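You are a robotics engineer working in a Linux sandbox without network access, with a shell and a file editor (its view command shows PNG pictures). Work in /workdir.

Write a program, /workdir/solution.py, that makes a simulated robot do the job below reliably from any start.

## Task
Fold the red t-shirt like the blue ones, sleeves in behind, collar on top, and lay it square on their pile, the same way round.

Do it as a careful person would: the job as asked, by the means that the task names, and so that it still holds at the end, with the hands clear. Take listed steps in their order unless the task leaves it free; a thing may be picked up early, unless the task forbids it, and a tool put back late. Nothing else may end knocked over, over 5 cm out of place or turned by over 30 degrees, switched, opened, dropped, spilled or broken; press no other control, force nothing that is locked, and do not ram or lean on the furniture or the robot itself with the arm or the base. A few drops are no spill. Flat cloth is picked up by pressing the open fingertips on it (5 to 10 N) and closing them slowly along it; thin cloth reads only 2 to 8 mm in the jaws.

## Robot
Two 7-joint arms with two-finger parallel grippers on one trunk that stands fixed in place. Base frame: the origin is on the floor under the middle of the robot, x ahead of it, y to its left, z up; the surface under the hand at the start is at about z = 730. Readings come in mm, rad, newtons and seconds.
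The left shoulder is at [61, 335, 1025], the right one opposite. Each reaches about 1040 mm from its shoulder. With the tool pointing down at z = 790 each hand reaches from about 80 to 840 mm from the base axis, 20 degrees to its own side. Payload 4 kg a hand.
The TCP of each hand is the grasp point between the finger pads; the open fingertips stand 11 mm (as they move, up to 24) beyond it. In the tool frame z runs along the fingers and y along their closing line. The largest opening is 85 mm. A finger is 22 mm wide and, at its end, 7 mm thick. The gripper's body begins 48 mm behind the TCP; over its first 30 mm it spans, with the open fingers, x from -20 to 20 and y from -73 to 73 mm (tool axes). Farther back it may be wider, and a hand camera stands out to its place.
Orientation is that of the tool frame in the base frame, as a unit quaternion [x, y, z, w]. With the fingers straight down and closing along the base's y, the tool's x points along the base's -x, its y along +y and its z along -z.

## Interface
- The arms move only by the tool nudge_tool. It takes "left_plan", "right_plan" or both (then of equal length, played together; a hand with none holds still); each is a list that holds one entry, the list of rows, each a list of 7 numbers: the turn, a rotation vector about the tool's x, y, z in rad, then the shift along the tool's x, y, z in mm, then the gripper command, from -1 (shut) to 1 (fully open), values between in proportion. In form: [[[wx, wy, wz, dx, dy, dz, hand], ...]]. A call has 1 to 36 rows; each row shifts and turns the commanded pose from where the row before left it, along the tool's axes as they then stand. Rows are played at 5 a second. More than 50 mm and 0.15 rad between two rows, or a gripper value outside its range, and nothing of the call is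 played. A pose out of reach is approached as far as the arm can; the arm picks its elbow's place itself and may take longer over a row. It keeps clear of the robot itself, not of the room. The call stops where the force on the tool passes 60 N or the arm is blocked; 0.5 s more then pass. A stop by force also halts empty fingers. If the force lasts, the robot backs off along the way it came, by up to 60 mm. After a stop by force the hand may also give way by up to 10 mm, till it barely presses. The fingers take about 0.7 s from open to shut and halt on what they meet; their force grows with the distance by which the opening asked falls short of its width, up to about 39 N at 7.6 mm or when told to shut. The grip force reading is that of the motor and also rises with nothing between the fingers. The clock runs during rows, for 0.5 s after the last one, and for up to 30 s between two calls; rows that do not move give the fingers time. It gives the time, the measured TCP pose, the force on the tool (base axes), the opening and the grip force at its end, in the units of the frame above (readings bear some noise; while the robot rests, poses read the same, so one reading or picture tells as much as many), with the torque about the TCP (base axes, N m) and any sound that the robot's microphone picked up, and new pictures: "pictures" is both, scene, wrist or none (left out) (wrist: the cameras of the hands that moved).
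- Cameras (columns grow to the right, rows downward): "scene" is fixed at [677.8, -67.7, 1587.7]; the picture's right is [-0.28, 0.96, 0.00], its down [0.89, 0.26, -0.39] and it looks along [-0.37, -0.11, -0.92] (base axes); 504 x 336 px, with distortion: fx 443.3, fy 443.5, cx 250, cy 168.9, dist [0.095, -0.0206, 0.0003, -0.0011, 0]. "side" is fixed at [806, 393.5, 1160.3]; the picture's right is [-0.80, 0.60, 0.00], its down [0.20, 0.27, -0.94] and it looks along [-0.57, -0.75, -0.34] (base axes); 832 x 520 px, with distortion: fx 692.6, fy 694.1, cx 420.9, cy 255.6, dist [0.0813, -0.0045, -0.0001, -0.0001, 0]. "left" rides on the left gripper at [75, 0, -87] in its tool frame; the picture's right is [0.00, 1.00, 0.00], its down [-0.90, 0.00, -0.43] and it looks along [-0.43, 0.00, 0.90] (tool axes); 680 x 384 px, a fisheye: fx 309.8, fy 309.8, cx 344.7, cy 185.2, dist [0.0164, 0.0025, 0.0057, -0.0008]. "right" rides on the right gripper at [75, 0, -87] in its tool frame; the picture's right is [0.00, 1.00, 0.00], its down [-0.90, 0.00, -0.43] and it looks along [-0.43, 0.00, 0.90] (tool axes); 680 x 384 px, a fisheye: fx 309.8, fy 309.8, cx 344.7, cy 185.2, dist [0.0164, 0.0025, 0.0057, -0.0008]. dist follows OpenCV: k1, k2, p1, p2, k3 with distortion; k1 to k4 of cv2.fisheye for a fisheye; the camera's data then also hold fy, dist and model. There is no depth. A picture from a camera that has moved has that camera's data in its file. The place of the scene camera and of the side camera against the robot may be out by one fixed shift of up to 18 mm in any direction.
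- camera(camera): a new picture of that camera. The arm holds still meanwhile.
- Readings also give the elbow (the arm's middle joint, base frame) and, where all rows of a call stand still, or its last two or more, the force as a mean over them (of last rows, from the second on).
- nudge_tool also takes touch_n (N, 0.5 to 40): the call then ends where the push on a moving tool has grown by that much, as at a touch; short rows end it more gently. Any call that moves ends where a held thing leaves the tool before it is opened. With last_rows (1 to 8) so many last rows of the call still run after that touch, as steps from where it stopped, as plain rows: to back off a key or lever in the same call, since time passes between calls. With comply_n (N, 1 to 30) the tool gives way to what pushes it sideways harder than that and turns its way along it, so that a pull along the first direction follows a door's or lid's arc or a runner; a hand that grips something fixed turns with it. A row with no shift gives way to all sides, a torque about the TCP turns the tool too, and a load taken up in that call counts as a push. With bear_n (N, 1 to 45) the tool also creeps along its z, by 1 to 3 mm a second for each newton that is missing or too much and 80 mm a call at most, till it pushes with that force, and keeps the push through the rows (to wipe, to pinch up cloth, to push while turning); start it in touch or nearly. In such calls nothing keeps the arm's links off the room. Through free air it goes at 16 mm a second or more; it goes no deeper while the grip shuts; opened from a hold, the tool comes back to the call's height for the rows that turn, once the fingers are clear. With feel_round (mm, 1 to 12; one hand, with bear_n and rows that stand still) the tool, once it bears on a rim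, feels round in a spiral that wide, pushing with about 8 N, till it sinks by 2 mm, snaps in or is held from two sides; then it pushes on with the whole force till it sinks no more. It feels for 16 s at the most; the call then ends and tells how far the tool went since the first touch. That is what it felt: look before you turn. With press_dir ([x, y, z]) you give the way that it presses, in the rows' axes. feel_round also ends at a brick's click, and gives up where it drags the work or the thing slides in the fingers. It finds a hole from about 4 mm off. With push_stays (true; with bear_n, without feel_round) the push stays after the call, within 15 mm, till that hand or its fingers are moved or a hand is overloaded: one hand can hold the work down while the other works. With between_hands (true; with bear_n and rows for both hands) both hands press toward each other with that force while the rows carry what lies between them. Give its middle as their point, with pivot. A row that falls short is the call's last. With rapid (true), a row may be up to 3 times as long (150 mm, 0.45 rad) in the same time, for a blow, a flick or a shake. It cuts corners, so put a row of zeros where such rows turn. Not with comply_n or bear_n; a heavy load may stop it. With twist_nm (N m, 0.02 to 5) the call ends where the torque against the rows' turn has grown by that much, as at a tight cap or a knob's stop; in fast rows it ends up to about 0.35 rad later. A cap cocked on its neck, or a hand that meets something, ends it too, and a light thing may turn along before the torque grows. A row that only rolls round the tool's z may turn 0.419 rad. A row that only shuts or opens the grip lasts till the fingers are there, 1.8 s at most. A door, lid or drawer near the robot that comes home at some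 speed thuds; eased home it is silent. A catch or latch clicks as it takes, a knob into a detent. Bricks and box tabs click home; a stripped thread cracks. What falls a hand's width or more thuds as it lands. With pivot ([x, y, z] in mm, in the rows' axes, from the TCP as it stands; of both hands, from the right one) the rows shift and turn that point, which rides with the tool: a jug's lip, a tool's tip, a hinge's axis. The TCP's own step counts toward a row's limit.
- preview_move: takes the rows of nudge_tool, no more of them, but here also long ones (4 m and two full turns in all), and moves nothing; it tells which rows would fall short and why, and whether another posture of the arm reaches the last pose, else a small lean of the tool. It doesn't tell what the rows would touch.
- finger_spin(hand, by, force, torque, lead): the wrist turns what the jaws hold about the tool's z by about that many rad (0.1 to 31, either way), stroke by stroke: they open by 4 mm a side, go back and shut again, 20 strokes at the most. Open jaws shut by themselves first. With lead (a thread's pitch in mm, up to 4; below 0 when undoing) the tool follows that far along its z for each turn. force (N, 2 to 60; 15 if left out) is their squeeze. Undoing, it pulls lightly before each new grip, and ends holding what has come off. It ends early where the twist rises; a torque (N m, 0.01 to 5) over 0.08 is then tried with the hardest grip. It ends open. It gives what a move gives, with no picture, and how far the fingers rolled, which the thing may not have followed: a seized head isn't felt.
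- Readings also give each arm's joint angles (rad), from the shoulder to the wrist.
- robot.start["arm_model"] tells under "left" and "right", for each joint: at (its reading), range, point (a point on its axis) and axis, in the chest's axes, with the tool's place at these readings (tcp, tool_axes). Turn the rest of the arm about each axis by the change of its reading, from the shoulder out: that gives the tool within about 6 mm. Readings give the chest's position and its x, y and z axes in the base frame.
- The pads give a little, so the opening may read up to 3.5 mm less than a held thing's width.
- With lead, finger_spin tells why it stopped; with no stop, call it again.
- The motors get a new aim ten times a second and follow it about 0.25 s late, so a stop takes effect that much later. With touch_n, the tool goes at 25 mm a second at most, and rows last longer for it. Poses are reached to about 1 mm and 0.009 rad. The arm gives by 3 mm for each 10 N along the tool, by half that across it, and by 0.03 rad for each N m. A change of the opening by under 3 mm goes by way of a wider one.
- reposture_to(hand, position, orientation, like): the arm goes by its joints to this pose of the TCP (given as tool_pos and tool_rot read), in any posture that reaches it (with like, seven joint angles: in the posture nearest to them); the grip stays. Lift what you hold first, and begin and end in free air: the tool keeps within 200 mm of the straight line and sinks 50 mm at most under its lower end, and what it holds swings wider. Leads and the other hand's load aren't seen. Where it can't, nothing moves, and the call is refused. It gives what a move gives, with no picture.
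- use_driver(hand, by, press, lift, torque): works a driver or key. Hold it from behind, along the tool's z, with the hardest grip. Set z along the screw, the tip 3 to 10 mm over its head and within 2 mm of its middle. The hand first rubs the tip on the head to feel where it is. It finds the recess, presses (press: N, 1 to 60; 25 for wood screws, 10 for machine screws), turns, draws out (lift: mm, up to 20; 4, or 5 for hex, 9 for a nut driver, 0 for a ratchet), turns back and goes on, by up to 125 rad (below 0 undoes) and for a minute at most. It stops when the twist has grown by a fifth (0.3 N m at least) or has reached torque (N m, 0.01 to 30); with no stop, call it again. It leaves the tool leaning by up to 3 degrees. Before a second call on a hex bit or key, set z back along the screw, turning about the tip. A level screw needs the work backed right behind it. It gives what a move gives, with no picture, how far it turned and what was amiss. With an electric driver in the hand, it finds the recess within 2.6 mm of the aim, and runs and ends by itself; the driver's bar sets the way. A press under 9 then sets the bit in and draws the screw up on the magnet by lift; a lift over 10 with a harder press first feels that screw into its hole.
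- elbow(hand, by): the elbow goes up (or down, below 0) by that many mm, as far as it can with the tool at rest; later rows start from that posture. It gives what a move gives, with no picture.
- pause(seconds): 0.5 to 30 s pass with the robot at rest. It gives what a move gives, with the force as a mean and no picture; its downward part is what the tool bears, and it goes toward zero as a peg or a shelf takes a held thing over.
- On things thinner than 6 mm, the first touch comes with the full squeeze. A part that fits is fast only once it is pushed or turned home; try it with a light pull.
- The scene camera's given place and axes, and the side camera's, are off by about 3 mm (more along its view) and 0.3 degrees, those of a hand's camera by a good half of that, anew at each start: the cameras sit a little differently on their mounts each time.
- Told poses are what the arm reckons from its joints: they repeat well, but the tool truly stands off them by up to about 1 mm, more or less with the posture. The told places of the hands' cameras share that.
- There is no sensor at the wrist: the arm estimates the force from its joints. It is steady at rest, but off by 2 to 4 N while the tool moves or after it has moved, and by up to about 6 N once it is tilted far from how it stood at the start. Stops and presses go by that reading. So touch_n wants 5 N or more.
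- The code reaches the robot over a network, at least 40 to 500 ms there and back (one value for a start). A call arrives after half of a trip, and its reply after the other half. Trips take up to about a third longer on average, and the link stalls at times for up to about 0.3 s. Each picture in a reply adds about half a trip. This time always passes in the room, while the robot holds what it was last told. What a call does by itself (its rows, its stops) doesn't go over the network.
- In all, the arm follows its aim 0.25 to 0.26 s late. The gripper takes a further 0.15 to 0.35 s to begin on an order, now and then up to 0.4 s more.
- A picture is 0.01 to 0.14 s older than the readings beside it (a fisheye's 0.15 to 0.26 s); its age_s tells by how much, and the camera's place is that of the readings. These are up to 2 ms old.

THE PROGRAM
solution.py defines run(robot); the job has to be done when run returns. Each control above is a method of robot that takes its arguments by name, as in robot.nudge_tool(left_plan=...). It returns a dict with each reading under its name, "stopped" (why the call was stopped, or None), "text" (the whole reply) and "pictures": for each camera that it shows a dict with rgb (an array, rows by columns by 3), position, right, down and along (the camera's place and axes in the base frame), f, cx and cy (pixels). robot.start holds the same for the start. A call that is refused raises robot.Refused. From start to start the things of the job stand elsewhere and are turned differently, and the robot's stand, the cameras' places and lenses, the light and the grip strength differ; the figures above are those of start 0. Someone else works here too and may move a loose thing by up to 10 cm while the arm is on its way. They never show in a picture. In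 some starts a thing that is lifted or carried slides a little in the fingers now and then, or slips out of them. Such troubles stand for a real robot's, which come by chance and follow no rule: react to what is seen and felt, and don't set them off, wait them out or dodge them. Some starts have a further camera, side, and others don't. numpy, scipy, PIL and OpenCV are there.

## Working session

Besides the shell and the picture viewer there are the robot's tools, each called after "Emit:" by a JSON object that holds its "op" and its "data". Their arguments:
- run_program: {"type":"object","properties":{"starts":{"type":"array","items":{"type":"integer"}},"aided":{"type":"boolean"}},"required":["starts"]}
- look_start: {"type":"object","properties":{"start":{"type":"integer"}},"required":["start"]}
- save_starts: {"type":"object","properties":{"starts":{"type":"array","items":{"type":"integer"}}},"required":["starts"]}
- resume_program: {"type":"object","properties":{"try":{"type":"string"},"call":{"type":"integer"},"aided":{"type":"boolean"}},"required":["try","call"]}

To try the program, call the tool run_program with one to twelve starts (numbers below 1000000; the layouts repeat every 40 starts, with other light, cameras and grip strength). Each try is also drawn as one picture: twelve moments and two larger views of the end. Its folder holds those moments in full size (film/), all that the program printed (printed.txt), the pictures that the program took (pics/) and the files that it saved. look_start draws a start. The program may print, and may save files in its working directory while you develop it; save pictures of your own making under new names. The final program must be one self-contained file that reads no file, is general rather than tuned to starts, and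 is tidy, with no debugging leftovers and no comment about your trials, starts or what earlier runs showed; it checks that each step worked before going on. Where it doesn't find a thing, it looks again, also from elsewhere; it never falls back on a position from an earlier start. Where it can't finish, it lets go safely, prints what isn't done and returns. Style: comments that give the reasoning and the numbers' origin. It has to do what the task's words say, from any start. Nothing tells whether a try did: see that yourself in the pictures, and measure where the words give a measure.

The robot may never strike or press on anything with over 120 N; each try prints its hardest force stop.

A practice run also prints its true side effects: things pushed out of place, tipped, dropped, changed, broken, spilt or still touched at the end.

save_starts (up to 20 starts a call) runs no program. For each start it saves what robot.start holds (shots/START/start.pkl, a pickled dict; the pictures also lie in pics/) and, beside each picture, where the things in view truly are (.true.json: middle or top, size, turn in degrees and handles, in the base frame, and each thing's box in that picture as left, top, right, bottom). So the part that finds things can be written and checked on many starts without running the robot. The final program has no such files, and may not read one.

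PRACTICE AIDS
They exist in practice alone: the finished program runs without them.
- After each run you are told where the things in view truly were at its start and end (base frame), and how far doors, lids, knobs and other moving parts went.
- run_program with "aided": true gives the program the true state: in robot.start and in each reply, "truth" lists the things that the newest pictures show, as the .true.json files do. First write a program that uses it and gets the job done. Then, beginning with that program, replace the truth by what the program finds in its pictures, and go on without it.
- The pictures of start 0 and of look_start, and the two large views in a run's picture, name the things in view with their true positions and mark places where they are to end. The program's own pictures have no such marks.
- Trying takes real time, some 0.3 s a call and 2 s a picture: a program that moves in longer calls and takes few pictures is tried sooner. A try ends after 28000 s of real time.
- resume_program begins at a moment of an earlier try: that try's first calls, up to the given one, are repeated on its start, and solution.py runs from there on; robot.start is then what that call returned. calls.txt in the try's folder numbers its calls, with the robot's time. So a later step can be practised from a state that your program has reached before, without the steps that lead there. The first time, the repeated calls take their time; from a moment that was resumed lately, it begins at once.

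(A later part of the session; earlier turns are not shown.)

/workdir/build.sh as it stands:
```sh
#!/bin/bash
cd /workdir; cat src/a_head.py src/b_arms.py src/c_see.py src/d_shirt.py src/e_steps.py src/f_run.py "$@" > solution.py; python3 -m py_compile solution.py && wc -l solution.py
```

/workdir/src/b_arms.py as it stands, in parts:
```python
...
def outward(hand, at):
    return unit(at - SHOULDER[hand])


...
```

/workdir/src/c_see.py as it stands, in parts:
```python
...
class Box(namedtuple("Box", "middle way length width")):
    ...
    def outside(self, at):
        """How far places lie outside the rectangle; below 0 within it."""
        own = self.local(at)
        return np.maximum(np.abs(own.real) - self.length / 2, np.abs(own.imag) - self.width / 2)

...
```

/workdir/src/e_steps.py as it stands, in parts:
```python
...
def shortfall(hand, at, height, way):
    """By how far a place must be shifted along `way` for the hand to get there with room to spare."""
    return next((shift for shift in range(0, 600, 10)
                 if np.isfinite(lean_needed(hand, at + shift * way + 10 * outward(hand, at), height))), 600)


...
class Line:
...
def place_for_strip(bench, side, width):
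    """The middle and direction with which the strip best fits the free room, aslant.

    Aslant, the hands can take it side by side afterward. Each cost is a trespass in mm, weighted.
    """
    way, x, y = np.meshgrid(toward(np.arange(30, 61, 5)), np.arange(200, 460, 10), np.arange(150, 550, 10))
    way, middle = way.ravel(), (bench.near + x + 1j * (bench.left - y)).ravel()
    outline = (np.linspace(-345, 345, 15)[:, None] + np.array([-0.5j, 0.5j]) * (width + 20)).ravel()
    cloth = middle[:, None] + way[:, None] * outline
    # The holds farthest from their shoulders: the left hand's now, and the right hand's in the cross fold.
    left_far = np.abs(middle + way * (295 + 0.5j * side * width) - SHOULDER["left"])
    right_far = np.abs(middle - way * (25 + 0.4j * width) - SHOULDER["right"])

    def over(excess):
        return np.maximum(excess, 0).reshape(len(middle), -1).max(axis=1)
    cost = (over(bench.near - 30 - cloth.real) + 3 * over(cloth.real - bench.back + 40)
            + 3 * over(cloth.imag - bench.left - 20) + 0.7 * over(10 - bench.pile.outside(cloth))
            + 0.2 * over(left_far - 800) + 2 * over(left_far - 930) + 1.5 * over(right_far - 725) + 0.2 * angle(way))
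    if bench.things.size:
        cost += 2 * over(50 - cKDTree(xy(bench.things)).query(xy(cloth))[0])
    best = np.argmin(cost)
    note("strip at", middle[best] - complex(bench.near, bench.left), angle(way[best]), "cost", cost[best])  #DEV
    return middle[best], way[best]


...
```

```bash
cd /workdir; python3 - <<'E'
s=open('src/e_steps.py').read()
s=s.replace('+ 10 * outward(hand, at), height','+ 25 * outward(hand, at), height')
s=s.replace('''0.7 * over(10 - bench.pile.outside(cloth))''','''0.5 * np.maximum(10 - bench.pile.outside(cloth), 0).sum(axis=1)''')
open('src/e_steps.py','w').write(s)
E
./build.sh; python3 tmp/dry.py -s | cut -c1-230 | paste - - - -
```

```text
942 solution.py
0 [381, 320] (310-330j) 45	1 [381, 320] (300-320j) 40	2 [431, 470] (310-330j) 45	3 [381, 420] (310-330j) 45
4 [381, 520] (300-320j) 40	5 [381, 520] (310-330j) 45	6 [331, 70] (310-330j) 45	7 [331, 470] (310-330j) 45
8 [431, 470] (300-320j) 40	9 [381, 370] (290-300j) 35	10 [331, 270] (290-310j) 35	11 [381, 520] (310-330j) 45
12 [381, 520] (310-330j) 45	13 [331, 370] (300-320j) 40	14 [431, 70] (290-350j) 55	15 [331, 470] (290-300j) 35
16 [381, 520] (300-320j) 40	17 [381, 220] (310-330j) 45	18 [331, 470] (310-330j) 45	19 [381, 20] (300-350j) 55
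20 [331, 170] (290-300j) 35	21 [381, 420] (310-330j) 45	22 [431, 470] (310-330j) 45	23 [331, 470] (310-330j) 45
24 [381, 370] (290-300j) 35	25 [331, 420] (310-330j) 45	26 [381, 370] (300-320j) 40	27 [331, 370] (290-310j) 35
28 [331, 320] (310-330j) 45	29 [431, 470] (310-330j) 45	30 [331, 320] (290-300j) 35	31 [381, 320] (310-330j) 45
32 [381, 420] (310-330j) 45	33 [381, 470] (290-310j) 35	34 [481, 520] (290-370j) 35	35 [431, 470] (310-330j) 45
36 [331, 420] (310-330j) 45	37 [431, 470] (300-320j) 40	38 [331, 320] (290-310j) 35	39 [381, 270] (310-330j) 45
[ 5. 59.  5. 19.  5. 22.  6. 20.  6. 12.]			
```

```bash
cd /workdir; sed -i 's/^STEPS = .*#DEV/STEPS = 4  #DEV/' src/f_run.py; ./build.sh
```

```text
942 solution.py
```

Emit:
{"op": "run_program", "data": {"starts": [0,4,6,7,8,10,14,17,19,20,26,34], "aided": true}}

```text
start 0: the program ran to its end; ended at 237 s after 62 calls; force stops 0; side effects: none; picture: runs/013_start0/film.png
truly, at the start (base frame, mm): red t-shirt middle [557.0, -108.0, 769.0], its own corners (two of the hem, then the upper outer ends) [[518.0, -235.0, 732.0], [540.0, -155.0, 732.0], [626.0, -119.0, 731.0], [439.0, -193.0, 731.0]], the middle of its top edge [562.0, 13.0, 732.0], 14% lying open; folded blue t-shirt middle [515.0, -469.0, 759.0], turned -91.0 degrees; folded blue t-shirt middle [532.0, -466.0, 739.0], turned -93.0 degrees; winding key middle [381.0, 320.0, 774.0], turned -90.0 degrees; blue cell middle [381.0, 380.0, 755.0], turned -90.0 degrees; eye loupe middle [316.0, 370.0, 748.0], turned -90.0 degrees
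truly, at the end (base frame, mm): red t-shirt middle [539.0, -46.0, 741.0], its own corners (two of the hem, then the upper outer ends) [[386.0, -368.0, 800.0], [717.0, -365.0, 733.0], [865.0, 150.0, 739.0], [408.0, 91.0, 731.0]], the middle of its top edge [499.0, 250.0, 732.0], 75% lying open; winding key middle [381.0, 320.0, 774.0], turned -90.0 degrees; folded blue t-shirt middle [515.0, -469.0, 759.0], turned -91.0 degrees; folded blue t-shirt middle [532.0, -466.0, 739.0], turned -93.0 degrees; eye loupe middle [316.0, 370.0, 748.0], turned -90.0 degrees; duster middle [554.0, 433.0, 748.0], its own corners [[636.0, 497.0, 741.0], [645.0, 406.0, 737.0], [479.0, 439.0, 731.0], [536.0, 526.0, 731.0]], 25% lying open; oil bottle middle [396.0, 520.0, 766.0], turned -90.0 degrees
The red shirt does not lie folded on the pile: it did not come right in the steps allowed.

start 4: the program ran to its end; ended at 249 s after 65 calls; force stops 0; side effects: none; picture: runs/013_start4/film.png
truly, at the start (base frame, mm): red t-shirt middle [553.0, 100.0, 769.0], its own corners (two of the hem, then the upper outer ends) [[512.0, -26.0, 732.0], [535.0, 54.0, 732.0], [621.0, 89.0, 731.0], [434.0, 17.0, 731.0]], the middle of its top edge [560.0, 222.0, 732.0], 14% lying open; folded blue t-shirt middle [542.0, -266.0, 759.0], turned -92.0 degrees; folded blue t-shirt middle [559.0, -265.0, 739.0], turned -95.0 degrees; winding key middle [381.0, 520.0, 774.0], turned -90.0 degrees; blue cell middle [381.0, 580.0, 755.0], turned -90.0 degrees; eye loupe middle [316.0, 570.0, 748.0], turned -90.0 degrees
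truly, at the end (base frame, mm): red t-shirt middle [638.0, 159.0, 750.0], its own corners (two of the hem, then the upper outer ends) [[772.0, 447.0, 737.0], [529.0, 232.0, 735.0], [600.0, 186.0, 758.0], [439.0, 114.0, 742.0]], the middle of its top edge [646.0, 93.0, 796.0], 31% lying open; winding key middle [381.0, 520.0, 774.0], turned -90.0 degrees; blue cell middle [381.0, 580.0, 755.0], turned -90.0 degrees; eye loupe middle [316.0, 570.0, 748.0], turned -90.0 degrees; blue cell middle [391.0, 655.0, 755.0], turned -90.0 degrees; grease pot middle [316.0, 640.0, 749.0], turned -90.0 degrees
Trying again, since the left hand holds no cloth.
The red shirt does not lie folded on the pile: it did not come right in the steps allowed.

start 6: the program ran to its end; ended at 139 s after 40 calls; force stops 0; side effects: none; picture: runs/013_start6/film.png
truly, at the start (base frame, mm): red t-shirt middle [424.0, -351.0, 769.0], its own corners (two of the hem, then the upper outer ends) [[364.0, -469.0, 732.0], [399.0, -394.0, 732.0], [490.0, -372.0, 731.0], [293.0, -414.0, 731.0]], the middle of its top edge [450.0, -232.0, 732.0], 14% lying open; winding key middle [331.0, 70.0, 774.0], turned -90.0 degrees; blue cell middle [331.0, 130.0, 755.0], turned -90.0 degrees; eye loupe middle [266.0, 120.0, 748.0], turned -90.0 degrees; blue cell middle [341.0, 205.0, 755.0], turned -90.0 degrees; grease pot middle [266.0, 190.0, 749.0], turned -90.0 degrees; duster middle [504.0, 183.0, 748.0], its own corners [[586.0, 247.0, 741.0], [595.0, 156.0, 737.0], [430.0, 189.0, 731.0], [486.0, 276.0, 731.0]], 25% lying open; folded blue t-shirt middle [441.0, -712.0, 759.0], turned -99.0 degrees; oil bottle middle [346.0, 270.0, 766.0], turned -90.0 degrees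; folded blue t-shirt middle [456.0, -712.0, 739.0], turned -101.0 degrees; dust blower middle [271.0, 260.0, 774.0], turned -90.0 degrees
truly, at the end (base frame, mm): red t-shirt middle [548.0, -309.0, 761.0], its own corners (two of the hem, then the upper outer ends) [[583.0, -400.0, 731.0], [612.0, -466.0, 732.0], [434.0, -226.0, 731.0], [479.0, -234.0, 731.0]], the middle of its top edge [600.0, -199.0, 732.0], 19% lying open
Trying again, since the right hand holds no cloth.
Trying again, since the right hand holds no cloth.
Trying again, since a move was stopped: stopped in row 7 (right hand): the held thing left the tool; the commanded pose is now the measured one.
The red shirt does not lie folded on the pile: it did not come right in the steps allowed.

start 7: the program ran to its end; ended at 105 s after 33 calls; force stops 0; side effects: none; picture: runs/013_start7/film.png
truly, at the start (base frame, mm): red t-shirt middle [456.0, 30.0, 769.0], its own corners (two of the hem, then the upper outer ends) [[360.0, -61.0, 732.0], [418.0, -2.0, 732.0], [511.0, -12.0, 731.0], [312.0, 15.0, 731.0]], the middle of its top edge [520.0, 133.0, 732.0], 14% lying open; folded blue t-shirt middle [525.0, -317.0, 759.0], turned -83.0 degrees; folded blue t-shirt middle [540.0, -304.0, 739.0], turned -86.0 degrees; winding key middle [331.0, 470.0, 774.0], turned -90.0 degrees
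truly, at the end (base frame, mm): red t-shirt middle [698.0, 114.0, 740.0], its own corners (two of the hem, then the upper outer ends) [[831.0, -196.0, 744.0], [543.0, 24.0, 731.0], [825.0, 391.0, 762.0], [438.0, -27.0, 733.0]], the middle of its top edge [545.0, 324.0, 732.0], 52% lying open
Trying again, since the right hand cannot get down to the cloth.
Trying again, since the right hand cannot get down to the cloth.
Trying again, since the right hand cannot get down to the cloth.
The red shirt does not lie folded on the pile: it did not come right in the steps allowed.

start 8: the program ran to its end; ended at 183 s after 49 calls; force stops 0; side effects: none; picture: runs/013_start8/film.png
truly, at the start (base frame, mm): red t-shirt middle [501.0, 31.0, 769.0], its own corners (two of the hem, then the upper outer ends) [[402.0, -57.0, 732.0], [462.0, 0.0, 732.0], [554.0, -13.0, 731.0], [356.0, 20.0, 731.0]], the middle of its top edge [568.0, 132.0, 732.0], 14% lying open; folded blue t-shirt middle [602.0, -303.0, 759.0], turned -93.0 degrees; folded blue t-shirt middle [619.0, -303.0, 739.0], turned -96.0 degrees; winding key middle [431.0, 470.0, 774.0], turned -90.0 degrees; blue cell middle [431.0, 530.0, 755.0], turned -90.0 degrees; eye loupe middle [366.0, 520.0, 748.0], turned -90.0 degrees
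truly, at the end (base frame, mm): red t-shirt middle [689.0, 102.0, 738.0], its own corners (two of the hem, then the upper outer ends) [[398.0, -132.0, 732.0], [367.0, 333.0, 740.0], [840.0, 356.0, 769.0], [860.0, -199.0, 743.0]], the middle of its top edge [696.0, 100.0, 741.0], 67% lying open; folded blue t-shirt middle [602.0, -303.0, 759.0], turned -93.0 degrees; folded blue t-shirt middle [619.0, -303.0, 739.0], turned -96.0 degrees
Trying again, since the right hand did not get to its place.
Trying again, since the right hand holds no cloth.
The red shirt does not lie folded on the pile: it did not come right in the steps allowed.

start 10: the program ran to its end; ended at 216 s after 59 calls; force stops 1, the hardest at 60 N; side effects: none; picture: runs/013_start10/film.png
truly, at the start (base frame, mm): red t-shirt middle [468.0, -209.0, 769.0], its own corners (two of the hem, then the upper outer ends) [[415.0, -330.0, 732.0], [446.0, -254.0, 732.0], [535.0, -227.0, 731.0], [341.0, -279.0, 731.0]], the middle of its top edge [488.0, -89.0, 732.0], 14% lying open; folded blue t-shirt middle [481.0, -516.0, 759.0], turned -95.0 degrees; folded blue t-shirt middle [497.0, -519.0, 739.0], turned -98.0 degrees; winding key middle [331.0, 270.0, 774.0], turned -90.0 degrees; blue cell middle [331.0, 330.0, 755.0], turned -90.0 degrees; eye loupe middle [266.0, 320.0, 748.0], turned -90.0 degrees
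truly, at the end (base frame, mm): red t-shirt middle [512.0, -90.0, 740.0], its own corners (two of the hem, then the upper outer ends) [[329.0, -399.0, 786.0], [703.0, -401.0, 732.0], [827.0, 80.0, 734.0], [353.0, 63.0, 731.0]], the middle of its top edge [466.0, 197.0, 732.0], 74% lying open; folded blue t-shirt middle [480.0, -518.0, 759.0], turned -95.0 degrees; folded blue t-shirt middle [486.0, -526.0, 739.0], turned -99.0 degrees; duster middle [504.0, 383.0, 748.0], its own corners [[586.0, 447.0, 741.0], [595.0, 356.0, 737.0], [430.0, 389.0, 731.0], [486.0, 476.0, 731.0]], 25% lying open; winding key middle [331.0, 270.0, 774.0], turned -90.0 degrees
Trying again, since a move was stopped: stopped in row 21 (right hand): the force on the tool passed its limit at 60 N (the readings are from after the stop); the commanded pose is now the measured one.
The red shirt does not lie folded on the pile: it did not come right in the steps allowed.

start 14: the program ran to its end; ended at 198 s after 55 calls; force stops 0; side effects: none; picture: runs/013_start14/film.png
truly, at the start (base frame, mm): red t-shirt middle [549.0, -368.0, 769.0], its own corners (two of the hem, then the upper outer ends) [[540.0, -500.0, 732.0], [543.0, -418.0, 732.0], [618.0, -362.0, 731.0], [454.0, -477.0, 731.0]], the middle of its top edge [527.0, -249.0, 732.0], 14% lying open; winding key middle [431.0, 70.0, 774.0], turned -90.0 degrees; folded blue t-shirt middle [561.0, -710.0, 759.0], turned -100.0 degrees; blue cell middle [431.0, 130.0, 755.0], turned -90.0 degrees; eye loupe middle [366.0, 120.0, 748.0], turned -90.0 degrees; folded blue t-shirt middle [577.0, -709.0, 739.0], turned -103.0 degrees; blue cell middle [441.0, 205.0, 755.0], turned -90.0 degrees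; grease pot middle [366.0, 190.0, 749.0], turned -90.0 degrees; duster middle [604.0, 183.0, 748.0], its own corners [[686.0, 247.0, 741.0], [695.0, 156.0, 737.0], [530.0, 189.0, 731.0], [586.0, 276.0, 731.0]], 25% lying open
truly, at the end (base frame, mm): red t-shirt middle [723.0, -306.0, 739.0], its own corners (two of the hem, then the upper outer ends) [[848.0, -713.0, 739.0], [527.0, -500.0, 732.0], [708.0, 6.0, 748.0], [495.0, -318.0, 731.0]], the middle of its top edge [741.0, -44.0, 736.0], 50% lying open; folded blue t-shirt middle [561.0, -710.0, 759.0], turned -100.0 degrees; folded blue t-shirt middle [577.0, -709.0, 739.0], turned -103.0 degrees
Trying again, since a move was stopped: stopped in row 11 (right hand): the held thing left the tool; the commanded pose is now the measured one.
The red shirt does not lie folded on the pile: it did not come right in the steps allowed.

start 17: the program ran to its end; ended at 206 s after 50 calls; force stops 3, the hardest at 60 N; side effects: none; picture: runs/013_start17/film.png
truly, at the start (base frame, mm): red t-shirt middle [474.0, -204.0, 769.0], its own corners (two of the hem, then the upper outer ends) [[375.0, -292.0, 732.0], [435.0, -235.0, 732.0], [527.0, -248.0, 731.0], [329.0, -215.0, 731.0]], the middle of its top edge [541.0, -103.0, 732.0], 14% lying open; folded blue t-shirt middle [531.0, -594.0, 759.0], turned -89.0 degrees; folded blue t-shirt middle [548.0, -589.0, 739.0], turned -92.0 degrees; winding key middle [381.0, 220.0, 774.0], turned -90.0 degrees; blue cell middle [381.0, 280.0, 755.0], turned -90.0 degrees; eye loupe middle [316.0, 270.0, 748.0], turned -90.0 degrees
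truly, at the end (base frame, mm): red t-shirt middle [693.0, -209.0, 738.0], its own corners (two of the hem, then the upper outer ends) [[776.0, 95.0, 744.0], [507.0, -142.0, 736.0], [869.0, -539.0, 744.0], [434.0, -27.0, 737.0]], the middle of its top edge [540.0, -393.0, 743.0], 56% lying open; folded blue t-shirt middle [531.0, -594.0, 759.0], turned -89.0 degrees; folded blue t-shirt middle [548.0, -589.0, 739.0], turned -92.0 degrees
Trying again, since a move was stopped: stopped in row 17 (left hand): the force on the tool passed its limit at 60 N (the readings are from after the stop); the commanded pose is now the measured one.
While putting the shirt down, a move was stopped: stopped in row 11 (right hand): the force on the tool passed its limit at 60 N (the readings are from after the stop); the commanded pose is now the measured one.
Trying again, since a move was stopped: stopped in row 14 (right hand): the force on the tool passed its limit at 60 N (the readings are from after the stop); the commanded pose is now the measured one.
The red shirt does not lie folded on the pile: it did not come right in the steps allowed.

start 19: the program ran to its end; ended at 253 s after 62 calls; force stops 1, the hardest at 61 N; side effects: none; picture: runs/013_start19/film.png
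truly, at the start (base frame, mm): red t-shirt middle [489.0, -435.0, 769.0], its own corners (two of the hem, then the upper outer ends) [[412.0, -543.0, 732.0], [458.0, -474.0, 732.0], [551.0, -466.0, 731.0], [350.0, -478.0, 731.0]], the middle of its top edge [531.0, -321.0, 732.0], 14% lying open; winding key middle [381.0, 20.0, 774.0], turned -90.0 degrees; blue cell middle [381.0, 80.0, 755.0], turned -90.0 degrees; eye loupe middle [316.0, 70.0, 748.0], turned -90.0 degrees; blue cell middle [391.0, 155.0, 755.0], turned -90.0 degrees; duster middle [554.0, 133.0, 748.0], its own corners [[636.0, 197.0, 741.0], [645.0, 106.0, 737.0], [480.0, 139.0, 731.0], [536.0, 226.0, 731.0]], 25% lying open; grease pot middle [316.0, 140.0, 749.0], turned -90.0 degrees; oil bottle middle [396.0, 220.0, 766.0], turned -90.0 degrees; dust blower middle [321.0, 210.0, 774.0], turned -90.0 degrees
truly, at the end (base frame, mm): red t-shirt middle [553.0, -335.0, 742.0], its own corners (two of the hem, then the upper outer ends) [[755.0, -593.0, 732.0], [383.0, -658.0, 802.0], [395.0, -158.0, 740.0], [850.0, -193.0, 738.0]], the middle of its top edge [502.0, -46.0, 733.0], 70% lying open; winding key middle [381.0, 20.0, 774.0], turned -90.0 degrees; folded blue t-shirt middle [516.0, -761.0, 759.0], turned -101.0 degrees; folded blue t-shirt middle [531.0, -759.0, 739.0], turned -103.0 degrees; eye loupe middle [316.0, 70.0, 748.0], turned -90.0 degrees; blue cell middle [381.0, 80.0, 755.0], turned -90.0 degrees; grease pot middle [316.0, 140.0, 749.0], turned -90.0 degrees; blue cell middle [391.0, 155.0, 755.0], turned -90.0 degrees; duster middle [554.0, 133.0, 748.0], its own corners [[636.0, 197.0, 741.0], [645.0, 106.0, 737.0], [480.0, 139.0, 731.0], [536.0, 226.0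, 731.0]], 25% lying open; dust blower middle [321.0, 210.0, 774.0], turned -90.0 degrees; oil bottle middle [396.0, 220.0, 766.0], turned -90.0 degrees
Trying again, since a move was stopped: stopped in row 30 (right hand): the force on the tool passed its limit at 61 N (the readings are from after the stop); the commanded pose is now the measured one.
The red shirt does not lie folded on the pile: it did not come right in the steps allowed.

start 20: the program ran to its end; ended at 251 s after 61 calls; force stops 0; side effects: none; picture: runs/013_start20/film.png
truly, at the start (base frame, mm): red t-shirt middle [439.0, -281.0, 769.0], its own corners (two of the hem, then the upper outer ends) [[408.0, -410.0, 732.0], [425.0, -329.0, 732.0], [508.0, -287.0, 731.0], [326.0, -373.0, 731.0]], the middle of its top edge [437.0, -160.0, 732.0], 14% lying open; folded blue t-shirt middle [401.0, -607.0, 759.0], turned -89.0 degrees; winding key middle [331.0, 170.0, 774.0], turned -90.0 degrees; folded blue t-shirt middle [419.0, -602.0, 739.0], turned -92.0 degrees; blue cell middle [331.0, 230.0, 755.0], turned -90.0 degrees; eye loupe middle [266.0, 220.0, 748.0], turned -90.0 degrees; blue cell middle [341.0, 305.0, 755.0], turned -90.0 degrees; grease pot middle [266.0, 290.0, 749.0], turned -90.0 degrees; duster middle [504.0, 283.0, 748.0], its own corners [[586.0, 347.0, 741.0], [595.0, 256.0, 737.0], [430.0, 289.0, 731.0], [486.0, 376.0, 731.0]], 25% lying open
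truly, at the end (base frame, mm): red t-shirt middle [460.0, -204.0, 745.0], its own corners (two of the hem, then the upper outer ends) [[272.0, -480.0, 777.0], [531.0, -546.0, 771.0], [786.0, -99.0, 736.0], [324.0, 15.0, 737.0]], the middle of its top edge [456.0, 89.0, 732.0], 62% lying open; folded blue t-shirt middle [401.0, -607.0, 759.0], turned -89.0 degrees; folded blue t-shirt middle [419.0, -602.0, 739.0], turned -92.0 degrees; winding key middle [331.0, 170.0, 774.0], turned -90.0 degrees; eye loupe middle [266.0, 220.0, 748.0], turned -90.0 degrees; blue cell middle [331.0, 230.0, 755.0], turned -90.0 degrees; grease pot middle [266.0, 290.0, 749.0], turned -90.0 degrees; blue cell middle [341.0, 305.0, 755.0], turned -90.0 degrees; duster middle [504.0, 283.0, 748.0], its own corners [[586.0, 347.0, 741.0], [595.0, 256.0, 737.0], [430.0, 289.0, 731.0], [486.0, 376.0, 731.0]], 25% lying open; dust blower middle [271.0, 360.0, 774.0], turned -90.0 degrees; oil bottle middle [346.0, 370.0, 766.0], turned -90.0 degrees
Trying again, since a move was stopped: stopped in row 4 (left hand): the held thing left the tool; the commanded pose is now the measured one.
While putting the shirt down, the left hand did not get to its place.
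The red shirt does not lie folded on the pile: it did not come right in the steps allowed.

start 26: the program ran to its end; ended at 272 s after 65 calls; force stops 0; side effects: none; picture: runs/013_start26/film.png
truly, at the start (base frame, mm): red t-shirt middle [574.0, -70.0, 769.0], its own corners (two of the hem, then the upper outer ends) [[524.0, -193.0, 732.0], [552.0, -116.0, 732.0], [641.0, -87.0, 731.0], [448.0, -144.0, 731.0]], the middle of its top edge [590.0, 50.0, 732.0], 14% lying open; folded blue t-shirt middle [570.0, -412.0, 759.0], turned -95.0 degrees; winding key middle [381.0, 370.0, 774.0], turned -90.0 degrees; folded blue t-shirt middle [586.0, -415.0, 739.0], turned -98.0 degrees; blue cell middle [381.0, 430.0, 755.0], turned -90.0 degrees; duster middle [554.0, 483.0, 748.0], its own corners [[636.0, 547.0, 741.0], [645.0, 456.0, 737.0], [479.0, 489.0, 731.0], [536.0, 576.0, 731.0]], 25% lying open; eye loupe middle [316.0, 420.0, 748.0], turned -90.0 degrees
truly, at the end (base frame, mm): red t-shirt middle [541.0, -11.0, 743.0], its own corners (two of the hem, then the upper outer ends) [[392.0, -326.0, 754.0], [690.0, -271.0, 752.0], [849.0, 118.0, 740.0], [429.0, 153.0, 731.0]], the middle of its top edge [532.0, 253.0, 743.0], 66% lying open; winding key middle [381.0, 370.0, 774.0], turned -90.0 degrees; folded blue t-shirt middle [571.0, -413.0, 759.0], turned -96.0 degrees; folded blue t-shirt middle [586.0, -415.0, 739.0], turned -98.0 degrees; eye loupe middle [316.0, 420.0, 748.0], turned -90.0 degrees; duster middle [554.0, 483.0, 748.0], its own corners [[636.0, 547.0, 741.0], [645.0, 456.0, 737.0], [479.0, 489.0, 731.0], [536.0, 576.0, 731.0]], 25% lying open
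Trying again, since the right hand holds no cloth.
The red shirt does not lie folded on the pile: it did not come right in the steps allowed.

start 34: the program ran to its end; ended at 256 s after 65 calls; force stops 0; side effects: none; picture: runs/013_start34/film.png
truly, at the start (base frame, mm): red t-shirt middle [633.0, 123.0, 769.0], its own corners (two of the hem, then the upper outer ends) [[610.0, -8.0, 732.0], [622.0, 74.0, 732.0], [702.0, 121.0, 731.0], [526.0, 24.0, 731.0]], the middle of its top edge [623.0, 244.0, 732.0], 14% lying open; winding key middle [481.0, 520.0, 774.0], turned -90.0 degrees; folded blue t-shirt middle [697.0, -267.0, 759.0], turned -93.0 degrees; folded blue t-shirt middle [714.0, -268.0, 739.0], turned -96.0 degrees; blue cell middle [481.0, 580.0, 755.0], turned -90.0 degrees; eye loupe middle [416.0, 570.0, 748.0], turned -90.0 degrees
truly, at the end (base frame, mm): red t-shirt middle [808.0, 185.0, 745.0], its own corners (two of the hem, then the upper outer ends) [[857.0, -62.0, 732.0], [688.0, 28.0, 733.0], [816.0, 408.0, 731.0], [610.0, 195.0, 739.0]], the middle of its top edge [819.0, 378.0, 753.0], 36% lying open; folded blue t-shirt middle [693.0, -278.0, 759.0], turned -95.0 degrees; folded blue t-shirt middle [709.0, -280.0, 739.0], turned -98.0 degrees
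Trying again, since the left hand holds no cloth.
The red shirt does not lie folded on the pile: it did not come right in the steps allowed.
```

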